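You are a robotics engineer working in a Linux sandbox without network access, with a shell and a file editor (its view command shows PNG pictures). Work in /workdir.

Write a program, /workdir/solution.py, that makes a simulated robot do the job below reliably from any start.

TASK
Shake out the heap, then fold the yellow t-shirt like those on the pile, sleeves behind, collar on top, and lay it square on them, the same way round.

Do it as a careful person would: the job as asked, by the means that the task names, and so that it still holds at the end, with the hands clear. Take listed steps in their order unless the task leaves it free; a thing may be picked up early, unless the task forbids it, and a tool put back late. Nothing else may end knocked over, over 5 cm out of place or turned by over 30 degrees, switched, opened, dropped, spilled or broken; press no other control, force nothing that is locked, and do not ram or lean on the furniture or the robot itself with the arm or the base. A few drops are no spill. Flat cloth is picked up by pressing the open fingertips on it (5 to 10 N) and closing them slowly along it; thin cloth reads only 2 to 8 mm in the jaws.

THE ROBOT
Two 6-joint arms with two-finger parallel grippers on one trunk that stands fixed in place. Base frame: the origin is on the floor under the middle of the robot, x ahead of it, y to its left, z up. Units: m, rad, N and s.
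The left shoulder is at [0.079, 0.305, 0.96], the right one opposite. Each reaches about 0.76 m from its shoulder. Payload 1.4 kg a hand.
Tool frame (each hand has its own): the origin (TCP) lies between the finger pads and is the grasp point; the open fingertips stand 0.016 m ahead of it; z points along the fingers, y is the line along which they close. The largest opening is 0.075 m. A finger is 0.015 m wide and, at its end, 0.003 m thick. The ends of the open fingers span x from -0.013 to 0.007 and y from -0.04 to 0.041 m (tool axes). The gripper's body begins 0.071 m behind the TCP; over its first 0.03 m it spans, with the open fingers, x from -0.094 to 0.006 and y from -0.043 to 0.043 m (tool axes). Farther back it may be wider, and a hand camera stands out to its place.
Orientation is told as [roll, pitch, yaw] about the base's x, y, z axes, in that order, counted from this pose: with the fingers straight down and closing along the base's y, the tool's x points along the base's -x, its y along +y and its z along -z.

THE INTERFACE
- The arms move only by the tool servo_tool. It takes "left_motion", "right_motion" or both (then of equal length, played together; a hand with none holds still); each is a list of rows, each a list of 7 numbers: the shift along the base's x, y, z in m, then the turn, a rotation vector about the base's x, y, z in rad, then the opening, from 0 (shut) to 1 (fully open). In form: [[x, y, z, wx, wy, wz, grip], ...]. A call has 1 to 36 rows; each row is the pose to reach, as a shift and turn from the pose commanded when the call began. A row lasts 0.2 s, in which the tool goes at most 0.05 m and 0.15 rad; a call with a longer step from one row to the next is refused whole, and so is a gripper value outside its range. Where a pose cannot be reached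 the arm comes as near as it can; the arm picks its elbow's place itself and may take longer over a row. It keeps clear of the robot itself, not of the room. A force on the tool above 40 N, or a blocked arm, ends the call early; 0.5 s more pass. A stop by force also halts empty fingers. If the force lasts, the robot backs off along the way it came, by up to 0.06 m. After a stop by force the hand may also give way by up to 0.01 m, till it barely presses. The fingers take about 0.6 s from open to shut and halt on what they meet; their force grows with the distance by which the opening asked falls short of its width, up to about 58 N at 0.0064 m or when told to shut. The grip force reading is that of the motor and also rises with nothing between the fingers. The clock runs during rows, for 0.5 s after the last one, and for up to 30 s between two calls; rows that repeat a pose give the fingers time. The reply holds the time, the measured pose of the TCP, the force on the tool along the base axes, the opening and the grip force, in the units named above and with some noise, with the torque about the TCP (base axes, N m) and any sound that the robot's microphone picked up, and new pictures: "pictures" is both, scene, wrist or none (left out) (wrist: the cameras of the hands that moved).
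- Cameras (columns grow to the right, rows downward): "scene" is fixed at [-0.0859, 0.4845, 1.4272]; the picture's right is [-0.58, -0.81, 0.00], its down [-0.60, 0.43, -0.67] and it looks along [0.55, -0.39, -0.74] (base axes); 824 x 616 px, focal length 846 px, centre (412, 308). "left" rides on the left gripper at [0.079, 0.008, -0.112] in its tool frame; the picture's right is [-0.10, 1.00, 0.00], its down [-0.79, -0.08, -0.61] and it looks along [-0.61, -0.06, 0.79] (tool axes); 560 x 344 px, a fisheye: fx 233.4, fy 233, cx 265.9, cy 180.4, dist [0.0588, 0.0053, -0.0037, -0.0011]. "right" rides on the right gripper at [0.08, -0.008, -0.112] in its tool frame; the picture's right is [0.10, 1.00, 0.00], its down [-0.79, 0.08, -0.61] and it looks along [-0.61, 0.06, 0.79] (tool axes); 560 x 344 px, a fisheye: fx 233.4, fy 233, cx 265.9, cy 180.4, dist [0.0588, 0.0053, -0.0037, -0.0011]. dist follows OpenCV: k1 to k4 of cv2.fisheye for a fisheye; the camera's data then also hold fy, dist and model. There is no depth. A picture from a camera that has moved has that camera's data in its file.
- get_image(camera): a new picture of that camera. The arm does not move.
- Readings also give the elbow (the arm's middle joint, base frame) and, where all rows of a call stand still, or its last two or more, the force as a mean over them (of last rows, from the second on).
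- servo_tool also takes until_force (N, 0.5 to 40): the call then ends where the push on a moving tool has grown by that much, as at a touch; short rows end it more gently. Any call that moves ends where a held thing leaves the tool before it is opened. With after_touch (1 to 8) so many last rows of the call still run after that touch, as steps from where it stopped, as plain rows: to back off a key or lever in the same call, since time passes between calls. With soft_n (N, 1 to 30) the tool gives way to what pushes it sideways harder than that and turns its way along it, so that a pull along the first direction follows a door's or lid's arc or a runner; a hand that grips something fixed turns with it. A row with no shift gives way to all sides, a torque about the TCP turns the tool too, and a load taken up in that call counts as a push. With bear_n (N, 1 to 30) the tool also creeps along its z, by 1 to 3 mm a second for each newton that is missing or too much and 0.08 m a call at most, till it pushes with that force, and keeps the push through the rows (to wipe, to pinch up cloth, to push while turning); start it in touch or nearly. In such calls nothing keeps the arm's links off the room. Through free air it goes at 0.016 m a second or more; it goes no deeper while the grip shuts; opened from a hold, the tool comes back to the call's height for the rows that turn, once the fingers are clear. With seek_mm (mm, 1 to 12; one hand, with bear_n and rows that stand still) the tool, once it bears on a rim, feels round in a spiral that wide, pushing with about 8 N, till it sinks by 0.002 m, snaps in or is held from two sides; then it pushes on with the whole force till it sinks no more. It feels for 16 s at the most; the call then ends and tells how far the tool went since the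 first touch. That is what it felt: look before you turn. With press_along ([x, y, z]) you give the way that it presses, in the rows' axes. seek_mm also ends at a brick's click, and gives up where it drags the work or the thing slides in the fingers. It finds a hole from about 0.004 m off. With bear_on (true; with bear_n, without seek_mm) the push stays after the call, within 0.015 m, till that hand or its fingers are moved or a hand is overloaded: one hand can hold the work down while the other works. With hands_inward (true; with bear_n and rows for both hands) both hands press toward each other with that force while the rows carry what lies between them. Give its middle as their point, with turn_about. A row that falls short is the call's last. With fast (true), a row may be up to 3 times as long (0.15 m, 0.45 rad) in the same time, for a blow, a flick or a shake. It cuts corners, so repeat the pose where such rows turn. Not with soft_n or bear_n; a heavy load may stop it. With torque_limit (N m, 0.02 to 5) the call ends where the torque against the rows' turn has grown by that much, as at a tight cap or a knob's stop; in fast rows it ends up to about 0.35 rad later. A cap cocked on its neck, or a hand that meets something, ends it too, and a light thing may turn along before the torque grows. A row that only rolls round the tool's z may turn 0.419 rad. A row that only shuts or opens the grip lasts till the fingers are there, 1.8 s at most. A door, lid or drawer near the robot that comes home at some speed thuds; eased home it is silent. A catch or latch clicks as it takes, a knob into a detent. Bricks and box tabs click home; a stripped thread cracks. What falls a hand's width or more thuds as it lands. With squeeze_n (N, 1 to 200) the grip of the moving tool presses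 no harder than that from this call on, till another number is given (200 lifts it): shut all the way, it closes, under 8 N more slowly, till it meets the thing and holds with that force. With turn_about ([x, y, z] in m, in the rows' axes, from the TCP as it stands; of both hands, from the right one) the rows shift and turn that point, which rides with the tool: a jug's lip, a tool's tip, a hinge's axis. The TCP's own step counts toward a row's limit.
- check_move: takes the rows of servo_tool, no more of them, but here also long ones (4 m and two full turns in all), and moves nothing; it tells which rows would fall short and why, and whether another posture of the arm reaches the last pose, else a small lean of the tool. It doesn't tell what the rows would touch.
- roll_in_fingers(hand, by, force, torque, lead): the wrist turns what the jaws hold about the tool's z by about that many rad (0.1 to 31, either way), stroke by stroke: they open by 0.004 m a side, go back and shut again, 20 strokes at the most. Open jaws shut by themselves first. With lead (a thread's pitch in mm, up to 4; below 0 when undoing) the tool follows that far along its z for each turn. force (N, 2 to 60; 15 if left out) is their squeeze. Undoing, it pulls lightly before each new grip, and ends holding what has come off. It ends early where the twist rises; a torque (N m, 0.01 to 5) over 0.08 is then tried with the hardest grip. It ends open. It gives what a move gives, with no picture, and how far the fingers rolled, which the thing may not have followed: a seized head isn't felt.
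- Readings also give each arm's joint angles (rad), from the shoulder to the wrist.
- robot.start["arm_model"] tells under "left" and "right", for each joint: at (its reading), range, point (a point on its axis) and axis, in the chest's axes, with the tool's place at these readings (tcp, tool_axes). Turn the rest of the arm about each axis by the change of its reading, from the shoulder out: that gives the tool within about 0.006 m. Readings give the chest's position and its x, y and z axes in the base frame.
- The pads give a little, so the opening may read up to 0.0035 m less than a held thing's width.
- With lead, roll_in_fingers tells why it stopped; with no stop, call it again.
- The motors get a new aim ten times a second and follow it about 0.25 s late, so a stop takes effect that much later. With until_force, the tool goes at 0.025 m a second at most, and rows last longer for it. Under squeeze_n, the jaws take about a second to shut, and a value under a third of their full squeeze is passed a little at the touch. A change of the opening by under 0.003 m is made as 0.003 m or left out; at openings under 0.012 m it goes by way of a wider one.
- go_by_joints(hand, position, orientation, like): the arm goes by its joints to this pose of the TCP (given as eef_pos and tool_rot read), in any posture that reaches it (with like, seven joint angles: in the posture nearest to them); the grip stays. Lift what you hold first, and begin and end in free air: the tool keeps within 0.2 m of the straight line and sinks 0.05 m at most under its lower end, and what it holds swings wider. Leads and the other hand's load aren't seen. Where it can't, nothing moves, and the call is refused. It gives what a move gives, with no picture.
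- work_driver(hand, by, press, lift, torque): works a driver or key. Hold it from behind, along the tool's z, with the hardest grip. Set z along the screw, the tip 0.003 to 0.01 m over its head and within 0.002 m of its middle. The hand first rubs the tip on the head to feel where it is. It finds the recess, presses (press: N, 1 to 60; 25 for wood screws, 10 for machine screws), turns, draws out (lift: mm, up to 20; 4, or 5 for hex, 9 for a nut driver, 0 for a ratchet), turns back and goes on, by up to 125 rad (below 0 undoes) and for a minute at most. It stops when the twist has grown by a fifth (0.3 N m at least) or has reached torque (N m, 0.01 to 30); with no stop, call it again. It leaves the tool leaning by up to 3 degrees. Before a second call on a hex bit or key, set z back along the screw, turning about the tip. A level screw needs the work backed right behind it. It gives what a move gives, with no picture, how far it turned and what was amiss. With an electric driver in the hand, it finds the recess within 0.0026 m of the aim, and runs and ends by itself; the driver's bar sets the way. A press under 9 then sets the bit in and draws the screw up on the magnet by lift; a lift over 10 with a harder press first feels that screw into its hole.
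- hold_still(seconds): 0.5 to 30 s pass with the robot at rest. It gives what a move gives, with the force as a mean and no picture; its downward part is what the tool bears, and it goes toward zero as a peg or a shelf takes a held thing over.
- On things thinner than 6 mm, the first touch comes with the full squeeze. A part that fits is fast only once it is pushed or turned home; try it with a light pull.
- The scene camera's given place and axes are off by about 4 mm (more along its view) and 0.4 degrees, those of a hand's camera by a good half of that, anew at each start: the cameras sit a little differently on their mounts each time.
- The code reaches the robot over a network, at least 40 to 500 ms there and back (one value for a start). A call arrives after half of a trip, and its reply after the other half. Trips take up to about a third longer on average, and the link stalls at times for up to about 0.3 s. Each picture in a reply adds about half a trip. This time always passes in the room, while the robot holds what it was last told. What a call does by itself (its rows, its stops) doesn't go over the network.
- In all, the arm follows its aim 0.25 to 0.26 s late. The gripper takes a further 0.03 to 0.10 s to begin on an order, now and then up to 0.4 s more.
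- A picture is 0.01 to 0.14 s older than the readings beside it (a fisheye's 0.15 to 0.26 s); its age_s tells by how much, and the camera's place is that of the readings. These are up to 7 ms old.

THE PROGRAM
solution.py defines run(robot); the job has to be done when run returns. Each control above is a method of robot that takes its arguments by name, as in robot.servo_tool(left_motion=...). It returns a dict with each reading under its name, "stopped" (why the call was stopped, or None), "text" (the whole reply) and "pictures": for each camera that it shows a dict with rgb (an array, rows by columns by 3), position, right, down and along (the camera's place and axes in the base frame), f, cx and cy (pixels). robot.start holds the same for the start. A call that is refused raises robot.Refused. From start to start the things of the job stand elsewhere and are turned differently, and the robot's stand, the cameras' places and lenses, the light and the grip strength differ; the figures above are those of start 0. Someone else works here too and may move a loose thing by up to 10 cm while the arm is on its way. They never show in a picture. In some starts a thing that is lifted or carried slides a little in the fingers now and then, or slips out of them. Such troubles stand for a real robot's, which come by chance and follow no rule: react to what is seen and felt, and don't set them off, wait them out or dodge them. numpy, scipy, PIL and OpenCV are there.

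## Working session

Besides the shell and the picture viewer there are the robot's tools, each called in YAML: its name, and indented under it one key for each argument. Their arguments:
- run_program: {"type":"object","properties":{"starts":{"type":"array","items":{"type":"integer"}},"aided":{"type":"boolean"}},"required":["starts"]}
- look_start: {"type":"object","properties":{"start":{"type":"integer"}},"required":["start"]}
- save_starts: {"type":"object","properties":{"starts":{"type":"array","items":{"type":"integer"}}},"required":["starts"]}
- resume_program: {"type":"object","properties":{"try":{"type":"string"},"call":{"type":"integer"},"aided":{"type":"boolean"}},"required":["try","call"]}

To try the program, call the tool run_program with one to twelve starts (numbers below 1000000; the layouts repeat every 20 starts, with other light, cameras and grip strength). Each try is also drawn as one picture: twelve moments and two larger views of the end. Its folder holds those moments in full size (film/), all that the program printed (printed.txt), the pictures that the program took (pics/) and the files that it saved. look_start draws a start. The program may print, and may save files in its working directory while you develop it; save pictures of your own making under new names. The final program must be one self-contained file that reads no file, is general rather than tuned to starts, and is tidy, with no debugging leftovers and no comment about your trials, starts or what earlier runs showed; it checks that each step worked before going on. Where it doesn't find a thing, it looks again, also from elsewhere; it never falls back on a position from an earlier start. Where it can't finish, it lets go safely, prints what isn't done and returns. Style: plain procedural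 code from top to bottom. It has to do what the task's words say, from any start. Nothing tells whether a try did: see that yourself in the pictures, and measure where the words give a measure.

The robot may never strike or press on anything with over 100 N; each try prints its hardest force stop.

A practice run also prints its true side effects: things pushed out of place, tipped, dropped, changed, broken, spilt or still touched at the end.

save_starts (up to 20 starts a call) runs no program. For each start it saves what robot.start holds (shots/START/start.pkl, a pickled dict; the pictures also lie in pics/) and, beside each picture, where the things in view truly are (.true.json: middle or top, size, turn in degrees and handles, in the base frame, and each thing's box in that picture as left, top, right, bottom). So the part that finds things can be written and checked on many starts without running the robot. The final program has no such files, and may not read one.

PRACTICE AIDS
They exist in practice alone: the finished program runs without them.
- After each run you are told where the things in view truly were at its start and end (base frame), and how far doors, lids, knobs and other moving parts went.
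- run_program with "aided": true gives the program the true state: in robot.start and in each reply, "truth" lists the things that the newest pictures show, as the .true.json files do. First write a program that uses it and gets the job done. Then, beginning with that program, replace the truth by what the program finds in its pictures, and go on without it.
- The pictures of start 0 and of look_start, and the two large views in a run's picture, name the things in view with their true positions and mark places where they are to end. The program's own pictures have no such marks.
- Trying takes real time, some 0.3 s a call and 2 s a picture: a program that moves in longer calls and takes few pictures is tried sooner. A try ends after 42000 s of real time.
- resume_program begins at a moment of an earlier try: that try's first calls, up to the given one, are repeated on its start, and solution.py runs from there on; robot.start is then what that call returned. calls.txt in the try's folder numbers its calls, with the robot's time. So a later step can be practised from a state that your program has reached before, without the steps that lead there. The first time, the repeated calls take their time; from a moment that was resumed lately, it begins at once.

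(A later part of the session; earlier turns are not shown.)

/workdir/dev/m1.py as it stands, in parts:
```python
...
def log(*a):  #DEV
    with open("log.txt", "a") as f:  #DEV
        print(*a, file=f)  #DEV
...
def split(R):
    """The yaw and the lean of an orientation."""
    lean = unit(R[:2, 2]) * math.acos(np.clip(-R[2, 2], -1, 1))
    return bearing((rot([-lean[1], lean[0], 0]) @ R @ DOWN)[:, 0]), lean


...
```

```bash
cd /workdir; cat runs/016_start1/log.txt | cut -c1-260; ls runs/016_start1
```

```text
  t=3.5 (7s) left to [0.407 0.204 1.251] err [0.    0.    0.001] [ 0.007 -0.001 -0.003] F [2.7, 1.1, 4.7] open 0.0082   
  t=3.5 (7s) right to [ 0.6  -0.2   0.98] err [-0.024  0.023 -0.   ] [0.076 0.08  0.067] F [-14.4, 10.7, 3.6] open 0.007   
SNAP 1 after_None left [[0.301, 0.428, 0.742], [0.244, 0.367, 0.742], [0.228, 0.327, 0.741], [0.363, 0.45, 0.741]] [0.335, 0.27, 0.749] 0.2 0.813
STATE None hem None print 0.0
MOVE tip
PINCH left (array([0.362, 0.236]), array([0.054, 0.999])) (-0.053877573470996726, array([ 0., -0.]))
  t=7.8 (10s) left to [0.359 0.238 0.816] err [-0.001 -0.002  0.   ] [-0.007  0.     0.012] F [-2.1, 1.0, 1.8] open 0.0402   
shift left [-0.028  0.002] agree 0.96
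  t=9.0 (3s) left to [0.331 0.24  0.816] err [ 0.     0.001 -0.001] [ 0.002  0.005 -0.   ] F [5.6, -0.5, -1.3] open 0.0402   
shift again left [-0.028  0.002] agree 0.94
eps [-0.007  0.029  0.016]
  t=17.0 (298s) left to [0.332 0.259 0.764] err [-0.002 -0.001 -0.007] [-0.001  0.012  0.005] F [-2.6, -1.0, 8.9] open 0.0023   
  t=20.7 (87s) left to [0.42 0.6  1.34] err [ 0.002  0.001 -0.005] [ 0.009 -0.004 -0.002] F [4.6, 2.9, 7.3] open 0.0023   
  t=22.6 (33s) left to [0.42 0.6  1.34] err [0.004 0.    0.   ] [-0.001  0.001 -0.   ] F [-1.6, -0.4, -3.3] open 0.0023  ["row 3 (row 3: the arm can't take that pose from this posture; short by 0.005 m and 0.0 rad)"] 
SNAP 4 hang scene [[0.472, 0.667, 0.897], [0.475, 0.704, 0.933], [0.427, 0.59, 1.124], [0.481, 0.588, 1.035]] [0.442, 0.584, 1.281] 0.12 1.329
  t=27.2 (87s) left to [0.42  0.07  0.768] err [-0.002  0.002 -0.004] [ 0.011 -0.011 -0.009] F [-7.0, 5.8, 1.8] open 0.0023   
  t=29.5 (30s) left to [0.417 0.04  0.882] err [-0.001 -0.002  0.   ] [-0.003  0.004  0.005] F [4.8, -4.0, -0.2] open 0.0351   
  t=33.0 (7s) left to [0.407 0.204 1.251] err [-0.001 -0.002 -0.   ] [ 0.007  0.001 -0.009] F [3.4, -1.0, 5.7] open 0.0082   
  t=33.0 (7s) right to [ 0.6  -0.2   0.98] err [-0.022  0.019 -0.002] [0.068 0.087 0.062] F [-12.2, 15.6, 16.9] open 0.0062   
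SNAP 5 after_tip left [[0.462, 0.51, 0.742], [0.479, 0.491, 0.752], [0.412, 0.247, 0.752], [0.454, 0.305, 0.741]] [0.406, 0.126, 0.744] 0.4 0.787
  t=34.5 (2s) left to [0.417 0.347 1.251] err [-0.008 -0.13  -0.   ] [ 0.003  0.001 -0.36 ] F [1.3, -0.1, -0.4] open 0.0082 stopped in row 2 (right hand): the force on the tool passed its limit at 46 N (the readings are from after the stop); the commanded pose
  t=34.5 (2s) right to [ 0.6  -0.2   0.98] err [-0.036  0.027 -0.005] [0.099 0.145 0.08 ] F [7.8, 5.0, 5.4] open 0.0047 stopped in row 2 (right hand): the force on the tool passed its limit at 46 N (the readings are from after the stop); the commanded pose is 
TROUBLE a move was stopped: stopped in row 2 (right hand): the force on the tool passed its limit at 46 N (the readings are from after the stop); the commanded pose is now the measured one
calls.txt
film
film.png
log.txt
pics
printed.txt
shot_001_003_left_after_None.pkl
shot_002_007_left_hover.pkl
shot_003_009_left_hover.pkl
shot_004_022_scene_hang.pkl
shot_005_033_left_after_tip.pkl
solution.py
```

```bash
cd /workdir; for s in 0 3 4 5 6 7 9 11; do echo "== $s"; grep -B2 "stopped in row" runs/016_start$s/log.txt | grep -v TROUBLE | cut -c1-200 | tail -6; done
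```

```text
== 0
  t=88.9 (8s) right to [ 0.6  -0.2   0.98] err [-0.012  0.028  0.   ] [0.099 0.039 0.09 ] F [-18.1, 20.3, 6.4] open 0.0058   
SNAP 13 after_tip left [[0.423, 0.09, 0.745], [0.467, 0.354, 0.784], [0.511, 0.53, 0.741], [0.336, 0.383, 0.764]] [0.456, 0.45, 0.742] 0.38 0.802
  t=90.4 (3s) left to [0.417 0.347 1.251] err [-0.005 -0.121 -0.   ] [ 0.014 -0.006 -0.336] F [-3.0, 0.8, -5.6] open 0.007 stopped in row 3 (right hand): the force on the tool passed its limit at 42 N
  t=90.4 (3s) right to [ 0.6  -0.2   0.98] err [-0.022  0.039 -0.001] [0.15  0.087 0.121] F [4.2, 5.3, 5.1] open 0.0052 stopped in row 3 (right hand): the force on the tool passed its limit at 42 N (t
== 3
  t=32.3 (7s) right to [ 0.6  -0.2   0.98] err [-0.02   0.021 -0.002] [0.07  0.065 0.075] F [-19.1, 17.0, 14.8] open 0.0054   
SNAP 4 after_tip left [[0.509, 0.565, 0.742], [0.461, 0.519, 0.745], [0.445, 0.291, 0.779], [0.358, 0.387, 0.745]] [0.418, 0.134, 0.754] 0.42 0.78
  t=33.5 (2s) left to [0.417 0.347 1.251] err [-0.008 -0.125 -0.001] [ 0.01   0.001 -0.355] F [2.9, -0.5, 4.5] open 0.0075 stopped in row 2 (right hand): the force on the tool passed its limit at 46 N
  t=33.5 (2s) right to [ 0.6  -0.2   0.98] err [-0.034  0.03  -0.004] [0.113 0.129 0.097] F [4.9, 5.3, 6.3] open 0.0048 stopped in row 2 (right hand): the force on the tool passed its limit at 46 N (t
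== 4
  t=54.8 (77s) left to [0.42  0.07  0.768] err [0.007 0.001 0.002] [ 0.009 -0.009 -0.017] F [8.2, -6.7, -1.3] open 0.002   
  t=57.0 (32s) left to [0.426 0.038 0.888] err [ 0.    -0.002 -0.002] [-0.011  0.001  0.007] F [1.1, -0.8, -2.1] open 0.035   
  t=58.0 (3s) left to [0.407 0.204 1.251] err [ 0.022 -0.166 -0.355] [ 1.088  0.487 -1.469] F [-10.2, 8.5, -2.7] open 0.0078 stopped in row 2 (right hand): the force on the tool passed its limit at 48
  t=58.0 (3s) right to [ 0.6  -0.2   0.98] err [-0.038  0.032 -0.006] [0.126 0.155 0.103] F [-9.0, 1.7, 1.6] open 0.0031 stopped in row 2 (right hand): the force on the tool passed its limit at 48 N (
== 5
  t=39.5 (3s) right to [0.448 0.076 0.817] err [ 0.123 -0.236  0.158] [ 0.103 -0.146  0.033] F [3.7, 4.2, 8.7] open 0.0301 stopped in row 2 (right hand): the force on the tool passed its limit at 44 N
--
  t=69.4 (89s) left to [0.42  0.07  0.768] err [ 0.     0.004 -0.   ] [-0.001 -0.005 -0.012] F [-7.7, 7.1, 2.0] open 0.0019   
  t=71.7 (28s) left to [0.42  0.042 0.886] err [ 0.001 -0.001 -0.001] [0.006 0.007 0.01 ] F [-1.1, 1.1, -2.6] open 0.0349   
  t=72.8 (3s) left to [0.407 0.204 1.251] err [ 0.018 -0.16  -0.352] [ 1.065  0.486 -1.461] F [0.1, 0.5, 1.5] open 0.0078 stopped in row 3 (right hand): the force on the tool passed its limit at 40 N 
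  t=72.8 (3s) right to [ 0.6  -0.2   0.98] err [-0.033  0.031 -0.007] [0.128 0.141 0.108] F [9.7, 1.9, 4.0] open 0.007 stopped in row 3 (right hand): the force on the tool passed its limit at 40 N (th
== 6
  t=203.5 (3s) right to [0.425 0.064 0.817] err [ 0.162 -0.201  0.155] [-0.057 -0.323  0.246] F [-2.4, 2.2, -1.4] open 0.0399 stopped in row 4 (right hand): the force on the tool passed its limit at 4
--
  t=230.8 (70s) left to [0.42  0.07  0.768] err [0.    0.001 0.005] [ 0.015 -0.008 -0.015] F [-8.9, 6.8, 1.8] open 0.0025   
  t=233.1 (22s) left to [0.419 0.038 0.891] err [-0.    -0.002 -0.004] [-0.008  0.004  0.008] F [-2.4, 3.0, -2.3] open 0.0355   
  t=234.0 (3s) left to [0.407 0.204 1.251] err [ 0.014 -0.167 -0.357] [ 1.095  0.506 -1.495] F [-5.3, 3.6, -1.6] open 0.007 stopped in row 2 (right hand): the force on the tool passed its limit at 48 
  t=234.0 (3s) right to [ 0.6  -0.2   0.98] err [-0.021  0.037  0.006] [0.155 0.073 0.11 ] F [-7.7, 1.8, 5.2] open 0.0045 stopped in row 2 (right hand): the force on the tool passed its limit at 48 N 
== 7
  t=133.7 (15s) left to [0.578 0.154 0.909] err [-0.002  0.    -0.002] [ 0.005  0.012 -0.006] F [8.7, -2.3, 1.8] open 0.0351   
  t=134.8 (2s) left to [0.407 0.204 1.251] err [ 0.168 -0.047 -0.322] [ 0.221  0.587 -0.188] F [5.7, -1.1, -0.5] open 0.0081 stopped in row 3 (right hand): the force on the tool passed its limit at 43
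  t=134.8 (2s) right to [ 0.6  -0.2   0.98] err [-0.013  0.033  0.003] [0.134 0.041 0.091] F [0.9, 3.4, 6.7] open 0.0096 stopped in row 3 (right hand): the force on the tool passed its limit at 43 N (
== 9
  t=28.2 (9s) right to [ 0.6  -0.2   0.98] err [-0.02   0.019 -0.002] [0.07  0.08  0.054] F [-16.4, 16.7, 11.1] open 0.0048   
SNAP 5 after_tip left [[0.446, 0.275, 0.742], [0.488, 0.505, 0.746], [0.459, 0.503, 0.741], [0.391, 0.123, 0.741]] [0.432, 0.303, 0.748] 0.41 0.777
  t=29.8 (4s) left to [0.417 0.347 1.251] err [ 0.001 -0.07   0.003] [ 0.002 -0.006 -0.196] F [-1.0, -0.2, -3.7] open 0.0084 stopped in row 4 (right hand): the force on the tool passed its limit at 42
  t=29.8 (4s) right to [ 0.6  -0.2   0.98] err [-0.033  0.024 -0.003] [0.101 0.132 0.076] F [-2.4, 0.9, 3.4] open 0.0036 stopped in row 4 (right hand): the force on the tool passed its limit at 42 N (
== 11
  t=172.0 (22s) left to [0.662 0.412 0.905] err [-0.009  0.001 -0.011] [-0.01   0.045  0.006] F [-10.2, -2.4, -0.3] open 0.0347   
  t=172.0 (22s) right to [ 0.556 -0.021  0.876] err [ 0.001 -0.001 -0.009] [-0.017  0.02   0.002] F [0.4, 1.1, -2.2] open 0.0347   
  t=174.6 (4s) left to [0.407 0.204 1.251] err [ 0.153  0.064 -0.148] [ 0.736 -0.001 -0.628] F [-5.8, -1.3, -5.1] open 0.0073 stopped in row 10 (right hand): the force on the tool passed its limit at 
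  t=174.6 (4s) right to [ 0.6  -0.2   0.98] err [-0.057  0.071 -0.052] [ 0.248  0.371 -0.147] F [-13.6, -2.0, -2.5] open 0.0073 stopped in row 10 (right hand): the force on the tool passed its limit a
```

View /workdir/runs/016_start1/film.png

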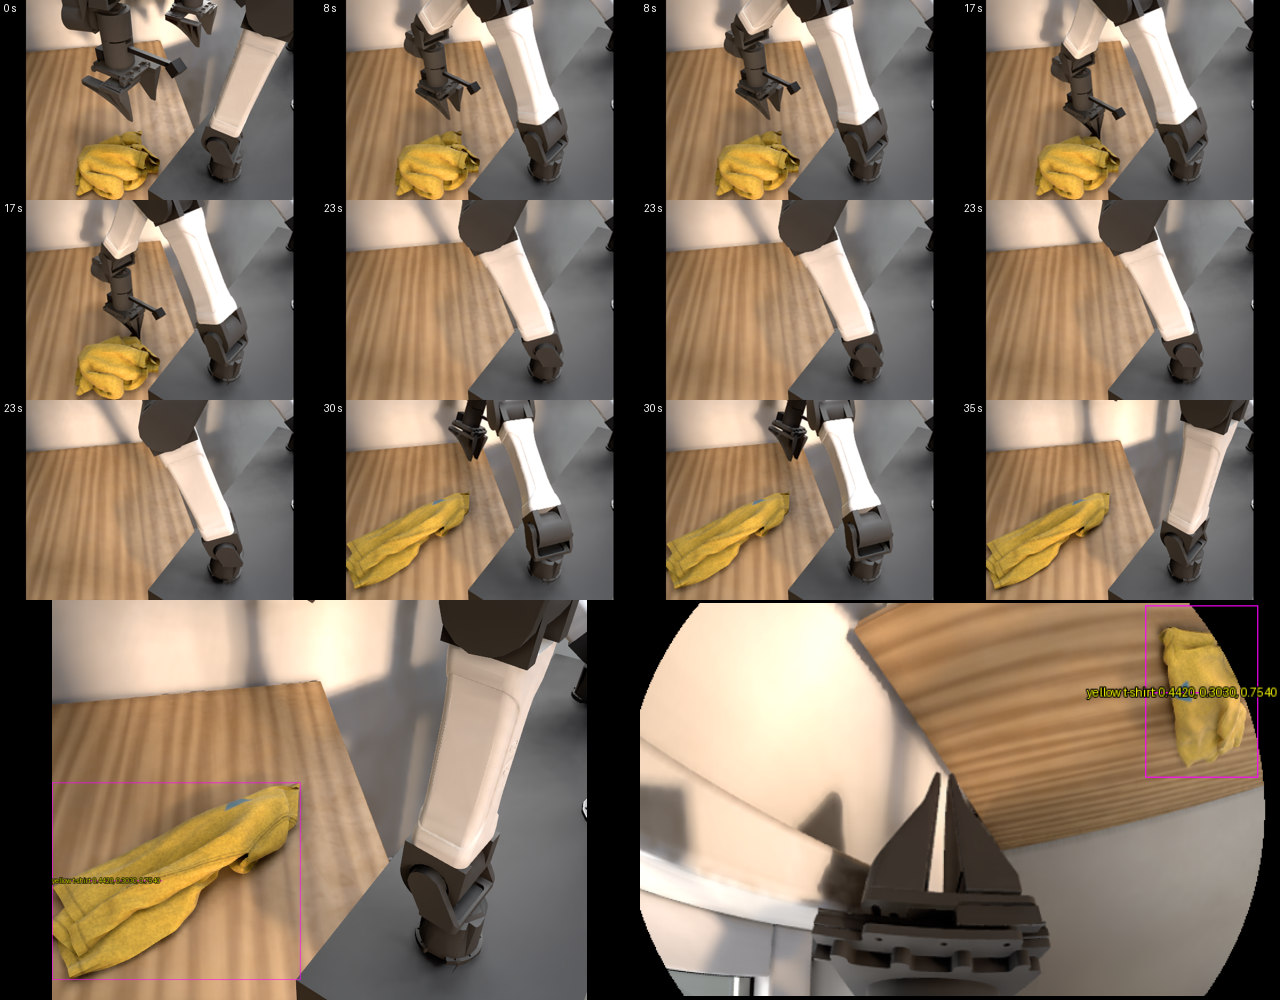

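```bash
cd /workdir; for s in 0 1 2 3 4 5 6 7 8 9 10 11; do grep -m1 "right to" runs/016_start$s/log.txt | cut -c1-150; done; grep -n "0.6,\|PARK\|park" dev/act2.py dev/motion.py dev/old/*.py | head -20; cat runs/016_start1/calls.txt | head -8 | cut -c1-300
```

```text
  t=3.6 (8s) right to [ 0.6  -0.2   0.98] err [-0.025  0.028 -0.002] [0.093 0.093 0.083] F [-3.9, 14.0, 9.9] open 0.007   
  t=3.5 (7s) right to [ 0.6  -0.2   0.98] err [-0.024  0.023 -0.   ] [0.076 0.08  0.067] F [-14.4, 10.7, 3.6] open 0.007   
  t=3.7 (9s) right to [ 0.6  -0.2   0.98] err [-0.02   0.018  0.001] [0.061 0.072 0.045] F [0.0, 9.6, 8.1] open 0.0065   
  t=3.4 (9s) right to [ 0.6  -0.2   0.98] err [-0.022  0.026  0.001] [0.082 0.09  0.066] F [-15.2, 11.7, 2.8] open 0.0061   
  t=3.4 (9s) right to [ 0.6  -0.2   0.98] err [-0.024  0.029 -0.001] [0.09  0.09  0.072] F [-18.7, 10.7, 0.4] open 0.0057   
  t=3.6 (8s) right to [ 0.6  -0.2   0.98] err [-0.021  0.023 -0.   ] [0.08  0.073 0.061] F [-1.9, 10.1, 9.7] open 0.0057   
  t=3.4 (8s) right to [ 0.6  -0.2   0.98] err [-0.028  0.031 -0.002] [0.103 0.1   0.083] F [-19.2, 12.0, 1.2] open 0.0068   
  t=3.5 (8s) right to [ 0.6  -0.2   0.98] err [-0.018  0.024  0.   ] [0.07  0.067 0.053] F [-5.8, 10.0, 5.2] open 0.0075   
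  t=3.4 (8s) right to [ 0.6  -0.2   0.98] err [-0.016  0.018 -0.001] [0.06  0.056 0.042] F [-8.7, 8.3, 5.8] open 0.0076   
  t=3.4 (9s) right to [ 0.6  -0.2   0.98] err [-0.022  0.023 -0.   ] [0.074 0.077 0.056] F [-7.0, 9.3, 5.8] open 0.0057   
  t=3.4 (8s) right to [ 0.6  -0.2   0.98] err [-0.022  0.027 -0.001] [0.093 0.083 0.075] F [-17.2, 9.6, 0.1] open 0.0072   
  t=3.5 (8s) right to [ 0.6  -0.2   0.98] err [-0.017  0.022 -0.002] [0.058 0.066 0.047] F [-5.6, 9.2, 6.8] open 0.0073   
dev/act2.py:4:PARK = (np.array([0.5, -0.14, 0.97]), aim(0.35, 0.3))
dev/act2.py:32:    travel({"right": PARK, "left": forward("left", VIEW)}, 0.1)
dev/act2.py:107:def turn_over(hands, way, span, rise=0.8, z_end=0.016, lean=0.6, step=0.03):
dev/act2.py:115:        end = end_pose(h, tip[:2] + span * way, yaw, tip[2] + z_end + 0.016, kept - lean * way)[1]
dev/old/act.py:4:PARK = (np.array([0.5, -0.14, 0.97]), aim(0.35, 0.3))
dev/old/act.py:28:    travel({"right": PARK, "left": forward("left", VIEW)}, 0.2)
dev/old/act.py:122:def fold(edge, n, depth, bite=0.022, z_end=0.016, opening=0.04, lean=0.6, **options):
dev/old/aid.py:53:        play({h: [(*S["pose"][h], g * opening) for g in (1, 1, 0.8, 0.6, 0.4, 0.2, 0, 0)] for h in poses}, bear_n=5)
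dev/old/aid.py:55:        play({h: rows[h] + [(v[0] + (down - 0.0003 * k) * UP, v[1], g * opening) for k, g in enumerate((1, 0.8, 0.6, 0.4, 0.2, 0, 0))] for h, v in poses.items()})
dev/old/e1.py:9:    play({'left':[(p,R,g) for g in (0.8,0.6,0.4,0.2,0,0,0)]},pictures='both')
dev/old/e3.py:14:    for p,roll,least in [((0.05,0.68,0.95),0,0),((0.1,0.6,0.9),1.2,0),((0.3,0.55,0.95),0,0),((0.36,0.3,1.0),0,0),((0.33,0.33,0.9),-1.5,0),((0.33,0.33,0.9),1.5,0),((0.5,0.4,0.85),0,0.3),((0.6,0.3,0.85),0,0.4),((0.4,0.1,0.85),0,0),((0.4,0.1,0.95),1.5,0)]:
dev/old/e4.py:43:        near, out = np.array([0.33, 0.3]), np.array([0.6, 0.26])
dev/old/e7.py:15:        travel({"right": PARK, "left": forward("left", np.array(CAL[0]))}, 1)
dev/old/viewsearch.py:18:    P=np.concatenate([C+np.stack([r*np.cos(a),r*np.sin(a),0*a],1) for r in (rad,rad*0.6,rad*.2)])
dev/old/viewsearch.py:28:  for h,C,rad in [('left',[0.43,0.27,0.745],0.28),('right',[0.43,0.27,0.745],0.28),('left',[0.05,0.6,0.78],0.2)]:
1 3.5 s servo_tool
2 3.7 s get_image
3 7.8 s servo_tool
4 8.0 s get_image
5 9.0 s servo_tool
6 9.2 s get_image
7 17.0 s servo_tool
8 20.7 s servo_tool
```

```bash
cd /workdir; cat > dev/brief.sh <<'E'
#!/bin/bash
for d in "$@"; do echo "=== $d"; awk '/^  t=/{split($1,a,"="); t=a[2]; if ($0 ~ /stopped in/) print "   ",substr($0,1,215); next} /^(SNAP|eps|   room|   hem\?|PINCH)/{next} {print t, substr($0,1,170)}' $d/log.txt | sed -e 's/array(//g; s/np.float64//g; s/np.float32//g'; done
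E
chmod +x dev/brief.sh; dev/brief.sh runs/016_start10 runs/016_start11 | cut -c1-190
```

```text
=== runs/016_start10
3.4 STATE None hem None print 0.0
3.4 MOVE tip
7.5 shift left [ 0.014 -0.02 ] agree 0.98
33.7 STATE tip hem None print 0.0
33.7    strip 0.4545283269500373
33.7 MOVE pair
37.9 shift left [0.006 0.008] agree 0.97
37.9 shift right [0.014 0.006] agree 0.99
46.2 EMPTY ['right']
71.0 STATE pair hem None print 0.0
71.0    peak 0.23852574128119738 ([0.372, 0.268]), [ 0.844, -0.536])) ([0.672, 0.418]), [-0.394, -0.919]))
71.0 MOVE pair
75.8 shift left [-0.01   0.016] agree 0.93
75.8 shift right [0.004 0.016] agree 0.97
75.8 TROUBLE the shirt's edge is out of reach
83.0 STATE None hem None print 0.0
83.0 MOVE tip
86.6 shift left [-0.004 -0.   ] agree 0.98
110.8 STATE tip hem None print 0.0
110.8    strip 0.47620583784745857
110.8 MOVE pair
112.9 shift left [-0.008 -0.004] agree 0.99
112.9 shift right [-0. -0.] agree 1.00
118.7 EMPTY ['right']
144.1 STATE pair hem (([0.305, 0.317]), [ 0.951, -0.308])), (0.3048540634467581)) print 0.0
144.1 MOVE hem
148.0 shift left [ 0.004 -0.002] agree 0.99
148.0 shift right [0.004 0.004] agree 0.99
      t=169.4 (17s) left to [0.28  0.457 0.899] err [ 0.034 -0.008 -0.115] [ 0.008 -0.005 -0.001] F [-1.7, 0.0, 1.9] open 0.035 stopped in row 5 (right hand): the arm was blocked (arm near t
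      t=169.4 (17s) right to [0.212 0.19  0.887] err [ 0.017 -0.006 -0.11 ] [-0.101  0.006 -0.008] F [-0.5, 2.5, 1.9] open 0.0353 stopped in row 5 (right hand): the arm was blocked (arm near
169.4 TROUBLE a move was stopped: stopped in row 5 (right hand): the arm was blocked (arm near the robot's body); the commanded pose is now the measured one
175.0 STATE None hem (([0.261, 0.316]), [ 0.973, -0.23 ])), (0.3041644292155149)) print 0.0
175.0 MOVE hem
179.2 shift left [ 0.004 -0.006] agree 0.99
179.2 shift right [0.004 0.004] agree 0.98
      t=200.6 (17s) left to [0.284 0.454 0.894] err [ 0.036 -0.008 -0.115] [ 0.007 -0.005 -0.   ] F [-1.7, -0.3, 1.9] open 0.0353 stopped in row 5 (right hand): the arm was blocked (arm near
      t=200.6 (17s) right to [0.207 0.19  0.887] err [ 0.017 -0.008 -0.113] [-0.104 -0.058 -0.008] F [1.5, 3.3, 1.5] open 0.0353 stopped in row 5 (right hand): the arm was blocked (arm near 
200.6 TROUBLE a move was stopped: stopped in row 5 (right hand): the arm was blocked (arm near the robot's body); the commanded pose is now the measured one
205.6 STATE None hem (([0.254, 0.317]), [ 0.948, -0.318])), (0.3016819517306264)) print 0.0
205.6 MOVE hem
209.8 shift left [ 0.004 -0.004] agree 0.98
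209.8 shift right [0.002 0.004] agree 0.98
      t=231.8 (16s) left to [0.287 0.46  0.891] err [ 0.031 -0.009 -0.112] [ 0.007 -0.002 -0.   ] F [-0.9, -2.1, 2.2] open 0.035 stopped in row 5 (right hand): the arm was blocked (arm near 
      t=231.8 (16s) right to [0.209 0.191 0.889] err [ 0.018 -0.007 -0.108] [-0.095  0.005 -0.01 ] F [0.3, 1.6, 1.0] open 0.035 stopped in row 5 (right hand): the arm was blocked (arm near t
231.8 TROUBLE a move was stopped: stopped in row 5 (right hand): the arm was blocked (arm near the robot's body); the commanded pose is now the measured one
237.3 STATE None hem (([0.263, 0.323]), [ 0.937, -0.35 ])), (0.31390444405901613)) print 0.0
237.3 MOVE hem
241.7 shift left [ 0.004 -0.006] agree 0.99
241.7 shift right [-0.     0.004] agree 0.98
264.1 Traceback (most recent call last):
264.1   File "solution.py", line 1066, in run
264.1     view, frame = shake_out()
264.1                   ~~~~~~~~~^^
264.1   File "solution.py", line 826, in shake_out
264.1     if S["reply"]["t"] > S["limit"]: raise SystemError("time cap")  #DEV
264.1                                      ^^^^^^^^^^^^^^^^^^^^^^^^^^^^^
264.1 SystemError: time cap
264.1 
=== runs/016_start11
3.5 STATE None hem None print 0.0
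3.5 MOVE tip
7.1 shift left [-0.016  0.018] agree 0.99
34.0 STATE tip hem None print 0.0
34.0    strip 0.4410215414239989
34.0 MOVE pair
39.0 shift left [-0.002  0.016] agree 0.95
39.0 shift right [-0.008  0.01 ] agree 0.95
47.9 EMPTY ['right']
52.9 EMPTY ['right']
57.9 EMPTY ['right']
59.8 TROUBLE the fingers got no hold on the shirt
65.7 STATE None hem None print 0.0
65.7 MOVE tip
70.6 shift left [-0.     0.004] agree 0.95
97.4 STATE tip hem None print 0.0
97.4    strip 0.45322841923251017
97.4 MOVE pair
101.8 shift left [ 0.002 -0.002] agree 0.97
101.8 shift right [-0.004 -0.006] agree 0.97
110.8 EMPTY ['left', 'right']
136.8 STATE pair hem None print 0.0
136.8    peak 0.24681628392957938 ([0.424, 0.468]), [ 0.499, -0.866])) ([0.55 , 0.024]), [0.307, 0.952]))
136.8 MOVE pair
139.9 shift left [ 0.008 -0.006] agree 0.99
139.9 shift right [-0.006 -0.002] agree 0.99
149.9 EMPTY ['right']
      t=174.6 (4s) left to [0.407 0.204 1.251] err [ 0.153  0.064 -0.148] [ 0.736 -0.001 -0.628] F [-5.8, -1.3, -5.1] open 0.0073 stopped in row 10 (right hand): the force on the tool passed
      t=174.6 (4s) right to [ 0.6  -0.2   0.98] err [-0.057  0.071 -0.052] [ 0.248  0.371 -0.147] F [-13.6, -2.0, -2.5] open 0.0073 stopped in row 10 (right hand): the force on the tool pass
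174.6 TROUBLE a move was stopped: stopped in row 10 (right hand): the force on the tool passed its limit at 42 N (the readings are from after the stop); the commanded pose is n
```

```bash
cd /workdir; cat dev/shapes.py; cat dev/raw.py; cat dev/mont.py; python3 dev/shapes.py 5 0.7 runs/016_start10/shot_*after*.pkl runs/016_start11/shot_*after*.pkl
```

```text
import sys; sys.path.insert(0,'/workdir/dev')
from lib2 import *
m=load('m1','m2',quiet='-v' not in sys.argv); ims=[]
args=[a for a in sys.argv[1:] if a!='-v']
cols,scale=int(args[0]),float(args[1]); fs=args[2:]
for f in fs:
    d=shot(f); cam=cam_of(m,d); v=m.read_view([cam],0.744)
    im=v['top'][...,::-1].copy()
    if len(v['outline']):
        m.log(name(f))
        tips=m.find_tips(v); hem=m.find_hem(v,tips)
        for p,w,b in tips: cv2.line(im,px(p),px(p-0.02*w),(255,255,255),1)
        if hem:
            fr=m.square_up(v,hem[0],(1,-1)); box(m,im,fr,0.155,0,0.425,(0,0,255))
    t=truth_of(d); 
    if t:
        for i,k in enumerate(t['own_corners']+[t['neck']]): cv2.circle(im,px(k),2,(0,0,255),-1)
    im=crop(im,0.12,0.82,-0.12,0.68,scale)
    if t:
        for i,k in enumerate(t['own_corners']+[t['neck']]): cv2.putText(im,'0123N'[i],(int((0.68-k[1])/0.002*scale)+3,int((0.82-k[0])/0.002*scale)),0,0.4,(255,0,0),1)
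    ims.append(im)
cv2.imwrite('/workdir/view/a.png',mont(ims,cols,None,[name(f) for f in fs]))
import sys,pickle,cv2
sys.path.insert(0,'/workdir/dev')
from mont import mont
cols,w=int(sys.argv[1]),int(sys.argv[2]); fs=sys.argv[3:]; ims=[]
for f in fs:
    d=pickle.load(open(f,'rb')); im=d['cam']['rgb'][...,::-1]
    ims.append(im if d['hand']=='scene' else im[::-1,::-1])
cv2.imwrite('/workdir/view/a.png',mont(ims,cols,w,[f.split('/')[-2][4:]+' '+f.split('/')[-1][5:-4] for f in fs]))
import sys, cv2, numpy as np
def mont(ims, cols, w=None, labels=None):
    out=[]
    for i,im in enumerate(ims):
        if isinstance(im,str): im=cv2.imread(im)
        if w: im=cv2.resize(im,(w,int(im.shape[0]*w/im.shape[1])),interpolation=cv2.INTER_AREA if w<im.shape[1] else cv2.INTER_CUBIC)
        im=im.copy()
        if labels: cv2.putText(im,str(labels[i]),(4,16),0,0.5,(0,0,255),2)
        out.append(im)
    H=max(i.shape[0] for i in out); W=max(i.shape[1] for i in out)
    rows=(len(out)+cols-1)//cols
    M=np.zeros((rows*H,cols*W,3),np.uint8)
    for i,im in enumerate(out):
        M[i//cols*H:i//cols*H+im.shape[0], i%cols*W:i%cols*W+im.shape[1]]=im
    return M
if __name__=='__main__':
    o,cols,w=sys.argv[1],int(sys.argv[2]),int(sys.argv[3])
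    fs=sys.argv[4:]
    cv2.imwrite(o,mont(fs,cols,w,['/'.join(f.split('/')[-3:]).replace('pics/','').replace('.png','')[-26:] for f in fs]))
```

View /workdir/view/a.png

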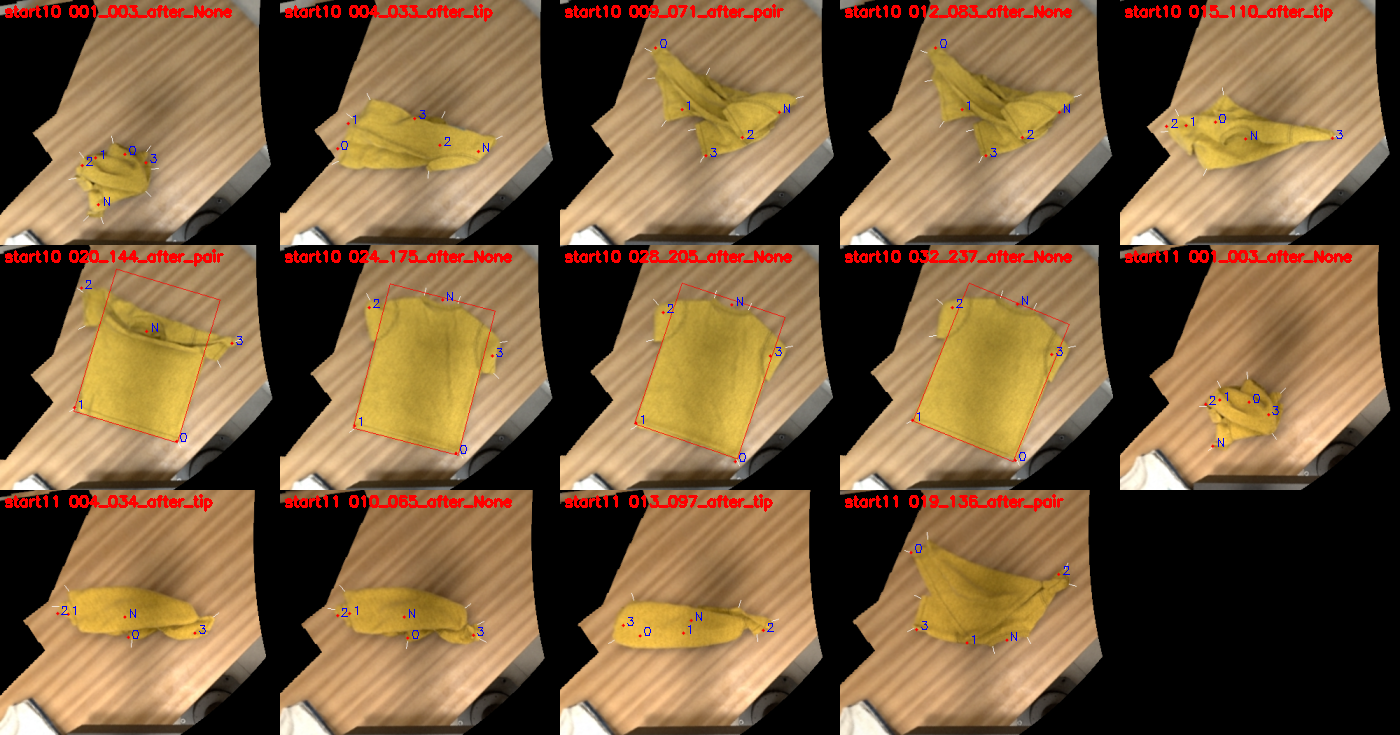

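```bash
cd /workdir; dev/brief.sh runs/016_start{0,6,7,8} | cut -c1-150 | grep -v "shift "; dev/brief.sh runs/016_start2 | cut -c1-230 | grep -v "shift " | head -14; grep -h "EMPTY" -B2 runs/016_start*/log.txt | grep "t=" | cut -c1-160 | head -50
```

```text
=== runs/016_start0
3.6 STATE None hem None print 0.0
3.6 MOVE tip
34.2 STATE tip hem None print 0.0
34.2    strip 0.4514864339047188
34.2 MOVE pair
46.9 EMPTY ['right']
51.4 EMPTY ['right']
56.0 EMPTY ['right']
57.5 TROUBLE the fingers got no hold on the shirt
63.9 STATE None hem None print 0.0
63.9 MOVE tip
      t=90.4 (3s) left to [0.417 0.347 1.251] err [-0.005 -0.121 -0.   ] [ 0.014 -0.006 -0.336] F [-3.0, 0.8, -5.6] open 0.007 stopped in row 3 (right
      t=90.4 (3s) right to [ 0.6  -0.2   0.98] err [-0.022  0.039 -0.001] [0.15  0.087 0.121] F [4.2, 5.3, 5.1] open 0.0052 stopped in row 3 (right ha
90.4 TROUBLE a move was stopped: stopped in row 3 (right hand): the force on the tool passed its limit at 42 N (the readings are from after the stop);
=== runs/016_start6
3.4 STATE None hem None print 0.0
3.4 MOVE tip
32.7 STATE tip hem None print 0.0
32.7    strip 0.4497821694998591
32.7 MOVE pair
45.1 EMPTY ['right']
49.5 EMPTY ['right']
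73.9 STATE pair hem None print 0.0
73.9    peak 0.24685893332471634 ([0.38 , 0.302]), [ 0.832, -0.554])) ([0.524, 0.01 ]), [-0.318,  0.948]))
73.9 MOVE pair
      t=75.7 (4s) left to [0.38  0.298 0.817] err [ 0.055 -0.083  0.372] [-0.219 -0.599  0.643] F [-3.3, 0.4, -5.5] open 0.0401 stopped in row 4 (righ
      t=75.7 (4s) right to [0.522 0.011 0.817] err [ 0.052 -0.148  0.149] [ 0.03 -0.13 -0.1 ] F [5.9, 4.8, 8.8] open 0.0395 stopped in row 4 (right ha
75.7 TROUBLE a move was stopped: stopped in row 4 (right hand): the force on the tool passed its limit at 40 N (the readings are from after the stop);
76.9 STATE None hem None print 0.0
76.9 MOVE tip
101.7 STATE tip hem None print 0.0
101.7    strip 0.441760115900021
101.7 MOVE pair
108.7 EMPTY ['left', 'right']
134.2 STATE pair hem None print 0.0
134.2    peak 0.3474020064748207 ([0.248, 0.208]), [0.886, 0.465])) ([0.66, 0.43]), [-0.796, -0.605]))
134.2 MOVE pair
136.3 TROUBLE the shirt is not where it lay
138.4 STATE None hem None print 0.0
138.4 MOVE tip
169.8 STATE tip hem None print 0.0
169.8    strip 0.4898040424496311
169.8 MOVE pair
      t=171.5 (4s) left to [0.457 0.552 0.816] err [-0.024 -0.329  0.405] [-0.652 -0.451  1.539] F [2.1, 0.2, 3.8] open 0.0401 stopped in row 4 (right
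      t=171.5 (4s) right to [0.417 0.068 0.817] err [ 0.165 -0.212  0.162] [-0.013 -0.309  0.204] F [1.0, 4.7, 8.6] open 0.04 stopped in row 4 (right 
171.5 TROUBLE a move was stopped: stopped in row 4 (right hand): the force on the tool passed its limit at 40 N (the readings are from after the stop)
172.5 STATE None hem None print 0.0
172.5 MOVE tip
201.7 STATE tip hem None print 0.0
201.7    strip 0.4964070910049534
201.7 MOVE pair
      t=203.5 (3s) left to [0.489 0.553 0.816] err [-0.047 -0.325  0.398] [-0.7   -0.376  1.643] F [2.1, 0.3, 3.9] open 0.0396 stopped in row 4 (right
      t=203.5 (3s) right to [0.425 0.064 0.817] err [ 0.162 -0.201  0.155] [-0.057 -0.323  0.246] F [-2.4, 2.2, -1.4] open 0.0399 stopped in row 4 (ri
203.5 TROUBLE a move was stopped: stopped in row 4 (right hand): the force on the tool passed its limit at 43 N (the readings are from after the stop)
206.4 STATE None hem None print 0.0
206.4 MOVE tip
      t=234.0 (3s) left to [0.407 0.204 1.251] err [ 0.014 -0.167 -0.357] [ 1.095  0.506 -1.495] F [-5.3, 3.6, -1.6] open 0.007 stopped in row 2 (righ
      t=234.0 (3s) right to [ 0.6  -0.2   0.98] err [-0.021  0.037  0.006] [0.155 0.073 0.11 ] F [-7.7, 1.8, 5.2] open 0.0045 stopped in row 2 (right 
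234.0 TROUBLE a move was stopped: stopped in row 2 (right hand): the force on the tool passed its limit at 48 N (the readings are from after the stop)
=== runs/016_start7
3.5 STATE None hem None print 0.0
3.5 MOVE tip
34.0 STATE tip hem None print 0.000416
34.0    strip 0.4438062640387132
34.0 MOVE pair
64.9 STATE pair hem None print 0.000488
64.9    peak 0.21271601720232866 ([0.382, 0.214]), [ 0.938, -0.346])) ([0.696, 0.422]), [-0.853, -0.521]))
64.9 MOVE pair
77.3 EMPTY ['left']
80.2 EMPTY ['left']
83.1 EMPTY ['left']
84.8 TROUBLE the fingers got no hold on the shirt
91.2 STATE None hem None print 0.0005
91.2 MOVE tip
96.6 EMPTY ['left']
99.5 EMPTY ['left']
102.4 EMPTY ['left']
104.0 TROUBLE the fingers got no hold on the shirt
110.4 STATE None hem None print 0.0007
110.4 MOVE tip
123.9 EMPTY ['left']
127.1 EMPTY ['left']
130.0 EMPTY ['left']
131.6 TROUBLE the fingers got no hold on the shirt
      t=134.8 (2s) left to [0.407 0.204 1.251] err [ 0.168 -0.047 -0.322] [ 0.221  0.587 -0.188] F [5.7, -1.1, -0.5] open 0.0081 stopped in row 3 (rig
      t=134.8 (2s) right to [ 0.6  -0.2   0.98] err [-0.013  0.033  0.003] [0.134 0.041 0.091] F [0.9, 3.4, 6.7] open 0.0096 stopped in row 3 (right h
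134.8 TROUBLE a move was stopped: stopped in row 3 (right hand): the force on the tool passed its limit at 43 N (the readings are from after the stop)
=== runs/016_start8
3.4 STATE None hem None print 0.0
3.4 MOVE tip
33.3 STATE tip hem None print 0.0025039999999999997
33.3    strip 0.4460717431086619
33.3 MOVE pair
      t=61.8 (8s) left to [0.407 0.204 1.251] err [ 0.057  0.013 -0.04 ] [ 0.252 -0.022 -0.184] F [0.3, 1.1, -0.2] open 0.0072 stopped in row 12 (righ
      t=61.8 (8s) right to [ 0.6  -0.2   0.98] err [-0.065  0.025 -0.03 ] [0.062 0.272 0.125] F [-11.0, -0.1, -4.5] open 0.0072 stopped in row 12 (rig
61.8 TROUBLE a move was stopped: stopped in row 12 (right hand): the held thing left the tool; the commanded pose is now the measured one
=== runs/016_start2
3.7 STATE None hem None print 0.0
3.7 MOVE tip
      t=7.7 (9s) left to [0.186 0.388 0.82 ] err [0.017 0.001 0.055] [ 0.047 -0.02   0.034] F [-0.3, 0.7, -2.5] open 0.0399 stopped in row 14 (left hand): the arm was blocked (arm near the robot's body); the commanded p
7.7 TROUBLE a move was stopped: stopped in row 14 (left hand): the arm was blocked (arm near the robot's body); the commanded pose is now the measured one
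10.9 STATE None hem None print 0.0
10.9 MOVE tip
      t=14.8 (8s) left to [0.185 0.388 0.82 ] err [0.041 0.004 0.068] [ 0.125 -0.053  0.089] F [-0.6, 0.0, -1.9] open 0.0399 stopped in row 13 (left hand): the arm was blocked (arm near the robot's body); the commanded 
14.8 TROUBLE a move was stopped: stopped in row 13 (left hand): the arm was blocked (arm near the robot's body); the commanded pose is now the measured one
17.8 STATE None hem None print 0.0
17.8 MOVE tip
      t=21.9 (10s) left to [0.185 0.388 0.82 ] err [0.018 0.002 0.054] [ 0.053 -0.02   0.045] F [-0.9, 0.4, -2.6] open 0.0399 stopped in row 14 (left hand): the arm was blocked (arm near the robot's body); the commanded
21.9 TROUBLE a move was stopped: stopped in row 14 (left hand): the arm was blocked (arm near the robot's body); the commanded pose is now the measured one
25.1 STATE None hem None print 0.0
  t=46.9 (176s) left to [0.452 0.511 0.764] err [ 0.011 -0.001 -0.005] [ 0.003 -0.012  0.003] F [2.6, 1.1, 8.0] open 0.0046   
  t=46.9 (176s) right to [0.418 0.103 0.765] err [ 0.021 -0.013 -0.004] [-0.047 -0.061 -0.011] F [0.5, -7.6, 8.7] open 0.0   
  t=48.5 (34s) right to [0.44  0.09  0.801] err [-0.012  0.01  -0.011] [0.039 0.056 0.004] F [-1.8, -2.3, -3.5] open 0.04   
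  t=51.4 (78s) right to [0.419 0.111 0.765] err [-0.001 -0.012 -0.004] [-0.047  0.018  0.008] F [-6.7, -9.3, 9.8] open 0.0   
  t=53.0 (42s) right to [0.417 0.1   0.801] err [ 0.006  0.013 -0.006] [ 0.049 -0.024 -0.005] F [-3.6, -4.7, -0.8] open 0.04   
  t=56.0 (78s) right to [0.419 0.119 0.765] err [-0.002 -0.01  -0.004] [-0.038  0.025  0.007] F [-5.7, -9.7, 12.4] open 0.0   
  t=46.2 (141s) left to [0.369 0.499 0.765] err [-0.004  0.003 -0.007] [ 0.014  0.016 -0.008] F [1.8, 2.2, 8.1] open 0.0023   
  t=46.2 (141s) right to [0.427 0.087 0.765] err [ 0.005 -0.001 -0.005] [-0.007 -0.007 -0.   ] F [-5.2, -8.0, 8.1] open 0.0   
  t=118.7 (38s) left to [0.436 0.516 0.764] err [ 0.009 -0.005 -0.005] [-0.017 -0.002 -0.004] F [5.7, 2.4, 8.2] open 0.0019   
  t=118.7 (38s) right to [0.431 0.087 0.765] err [ 0.006 -0.02  -0.006] [-0.06   0.005 -0.004] F [-1.7, -11.4, 7.5] open 0.0   
  t=47.9 (163s) left to [0.48  0.505 0.764] err [-0.002  0.003 -0.006] [ 0.021  0.006 -0.008] F [4.9, 4.2, 7.9] open 0.003   
  t=47.9 (163s) right to [0.435 0.097 0.765] err [ 0.011 -0.008 -0.009] [-0.039 -0.026 -0.002] F [1.4, -4.3, 7.3] open 0.0   
  t=49.9 (42s) right to [0.445 0.089 0.796] err [-0.009  0.008 -0.008] [0.031 0.024 0.002] F [9.1, 10.5, -1.5] open 0.0399   
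  t=52.9 (73s) right to [0.43  0.103 0.765] err [ 0.009 -0.006 -0.009] [-0.037 -0.024 -0.006] F [-1.9, -7.7, 7.6] open 0.0   
  t=54.9 (48s) right to [0.439 0.097 0.796] err [-0.004  0.009 -0.01 ] [0.033 0.023 0.004] F [4.0, 3.3, -3.9] open 0.0399   
  t=57.9 (72s) right to [0.425 0.11  0.765] err [ 0.009  0.008 -0.008] [ 0.018 -0.01   0.001] F [-3.9, -8.1, 9.8] open 0.0   
  t=110.8 (137s) left to [0.401 0.502 0.765] err [-0.004 -0.001 -0.006] [-0.01   0.015 -0.007] F [3.6, 2.7, 8.6] open 0.0003   
  t=110.8 (137s) right to [0.433 0.088 0.765] err [ 0.007  0.002 -0.006] [ 0.003 -0.015 -0.001] F [2.2, 1.4, 8.5] open 0.0   
  t=149.9 (110s) left to [0.44  0.442 0.765] err [-0.001  0.002 -0.008] [ 0.018  0.024 -0.011] F [-4.9, 0.4, 8.1] open 0.0026   
  t=149.9 (110s) right to [0.545 0.044 0.765] err [ 0.011 -0.02  -0.012] [-0.077  0.007 -0.01 ] F [-9.6, -6.6, 10.3] open 0.0   
  t=206.6 (104s) left to [0.398 0.364 0.765] err [-0.004 -0.001 -0.008] [-0.004  0.015 -0.011] F [1.6, 1.9, 7.7] open 0.0025   
  t=206.6 (104s) right to [0.537 0.029 0.765] err [ 0.007  0.    -0.011] [-0.015 -0.007  0.005] F [-4.7, -4.8, 8.8] open 0.0   
  t=208.5 (24s) right to [0.544 0.029 0.794] err [-0.002  0.003 -0.01 ] [ 0.004  0.007 -0.001] F [12.5, 8.5, -1.5] open 0.0399   
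  t=211.7 (49s) right to [0.532 0.036 0.765] err [ 0.009  0.002 -0.011] [-0.01  -0.01  -0.002] F [-5.7, -5.0, 8.6] open 0.0   
  t=213.5 (20s) right to [0.542 0.037 0.794] err [-0.002  0.004 -0.011] [0.007 0.005 0.002] F [0.8, 1.3, -2.9] open 0.0399   
  t=216.7 (46s) right to [0.528 0.042 0.765] err [ 0.01   0.003 -0.012] [-0.016  0.004 -0.001] F [-9.1, -9.4, 11.7] open 0.0002   
  t=261.2 (9s) left to [0.564 0.486 0.766] err [0.01  0.012 0.008] [ 0.024 -0.009 -0.043] F [1.9, 1.0, -0.9] open 0.0401  ["row 3 (row 3: the arm can't take tha
  t=261.2 (9s) right to [0.43  0.079 0.765] err [ 0.006 -0.02  -0.006] [-0.01  -0.005 -0.013] F [-8.3, -8.5, 2.7] open 0.0399   
  t=264.8 (11s) left to [0.557 0.481 0.766] err [0.012 0.01  0.007] [-0.007 -0.019 -0.019] F [0.0, 0.9, 1.5] open 0.0401  ["row 3 (row 3: the arm can't take tha
  t=264.8 (11s) right to [0.429 0.087 0.765] err [ 0.005 -0.02  -0.003] [ 0.008 -0.001  0.   ] F [-3.8, -3.1, 2.4] open 0.0399   
  t=45.1 (145s) left to [0.459 0.5   0.765] err [-0.001  0.004 -0.005] [ 0.02   0.008 -0.013] F [0.9, 2.1, 8.7] open 0.0027   
  t=45.1 (145s) right to [0.422 0.101 0.765] err [ 0.006 -0.009 -0.004] [-0.032 -0.012  0.002] F [4.9, 0.9, 8.9] open 0.0   
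  t=46.5 (23s) right to [0.428 0.092 0.801] err [-0.002  0.005 -0.008] [0.017 0.009 0.002] F [8.9, 9.4, -1.6] open 0.04   
  t=49.5 (55s) right to [0.421 0.109 0.765] err [ 0.004  0.004 -0.001] [ 0.017 -0.003  0.001] F [6.1, 6.1, 11.4] open 0.0   
  t=108.7 (25s) left to [0.525 0.47  0.765] err [ 0.026 -0.003 -0.012] [-0.029 -0.011  0.02 ] F [0.1, -4.1, 22.1] open 0.0397  ["row 20 (row 20: the arm can't t
  t=108.7 (25s) right to [0.426 0.091 0.765] err [-0.011 -0.042 -0.005] [-0.055  0.063 -0.026] F [4.8, 3.5, 9.6] open 0.0401   
  t=77.3 (69s) left to [0.65  0.434 0.764] err [ 0.018 -0.009 -0.011] [ 0.006 -0.02  -0.01 ] F [-4.7, -0.9, 1.4] open 0.0   
  t=77.3 (69s) right to [0.411 0.201 0.765] err [ 0.01   0.02  -0.009] [ 0.041 -0.024 -0.   ] F [-7.5, -10.1, 9.3] open 0.0021   
  t=78.9 (23s) left to [0.668 0.425 0.794] err [-0.001  0.001 -0.006] [-0.003 -0.     0.003] F [-4.9, -2.4, -2.0] open 0.0399   
  t=80.2 (22s) left to [0.644 0.43  0.764] err [ 0.012  0.007 -0.005] [-0.004  0.032  0.029] F [4.9, 0.2, -4.2] open 0.0399  ['row 3 (row 3: the arm is stretche
  t=81.8 (22s) left to [0.655 0.437 0.799] err [0.013 0.004 0.015] [ 0.014 -0.059 -0.013] F [-3.2, -0.9, 2.2] open 0.0399   
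  t=83.1 (28s) left to [0.637 0.426 0.765] err [0.017 0.013 0.009] [ 0.026 -0.004  0.024] F [7.4, 2.5, -3.2] open 0.0399  ['row 2 (row 2: the arm is stretched; 
  t=96.6 (3s) left to [0.575 0.151 0.767] err [ 0.011  0.002 -0.003] [ 0.035  0.005 -0.025] F [3.3, -0.7, -1.5] open 0.0399  ["row 3 (row 3: the arm can't take 
  t=98.2 (3s) left to [0.586 0.153 0.804] err [ 0.011 -0.002  0.01 ] [-0.017 -0.039  0.01 ] F [-12.5, 1.4, 1.1] open 0.0399   
  t=99.5 (3s) left to [0.567 0.152 0.765] err [ 0.009  0.    -0.01 ] [-0.012  0.025 -0.018] F [-0.3, 0.1, -0.7] open 0.0399  ["row 3 (row 3: the arm can't take 
  t=101.1 (3s) left to [0.576 0.152 0.795] err [ 0.012 -0.002  0.008] [-0.009 -0.041  0.01 ] F [-11.3, 1.8, -0.3] open 0.0399   
  t=102.4 (12s) left to [0.559 0.152 0.765] err [ 0.01   0.    -0.012] [-0.008  0.027 -0.001] F [4.0, -0.5, -4.1] open 0.0399  ["row 3 (row 3: the arm can't tak
  t=123.9 (4s) left to [0.575 0.152 0.766] err [ 0.013  0.009 -0.004] [ 0.025  0.01  -0.009] F [-0.3, -0.2, -0.5] open 0.0399  ["row 3 (row 3: the arm can't tak
  t=125.5 (3s) left to [0.588 0.162 0.802] err [ 0.01  -0.002  0.01 ] [-0.015 -0.037  0.006] F [-12.5, 1.6, 1.3] open 0.0399   
  t=127.1 (4s) left to [0.567 0.152 0.766] err [ 0.011  0.002 -0.009] [ 0.013  0.013 -0.008] F [2.2, 0.4, -3.2] open 0.0399  ["row 3 (row 3: the arm can't take 
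```

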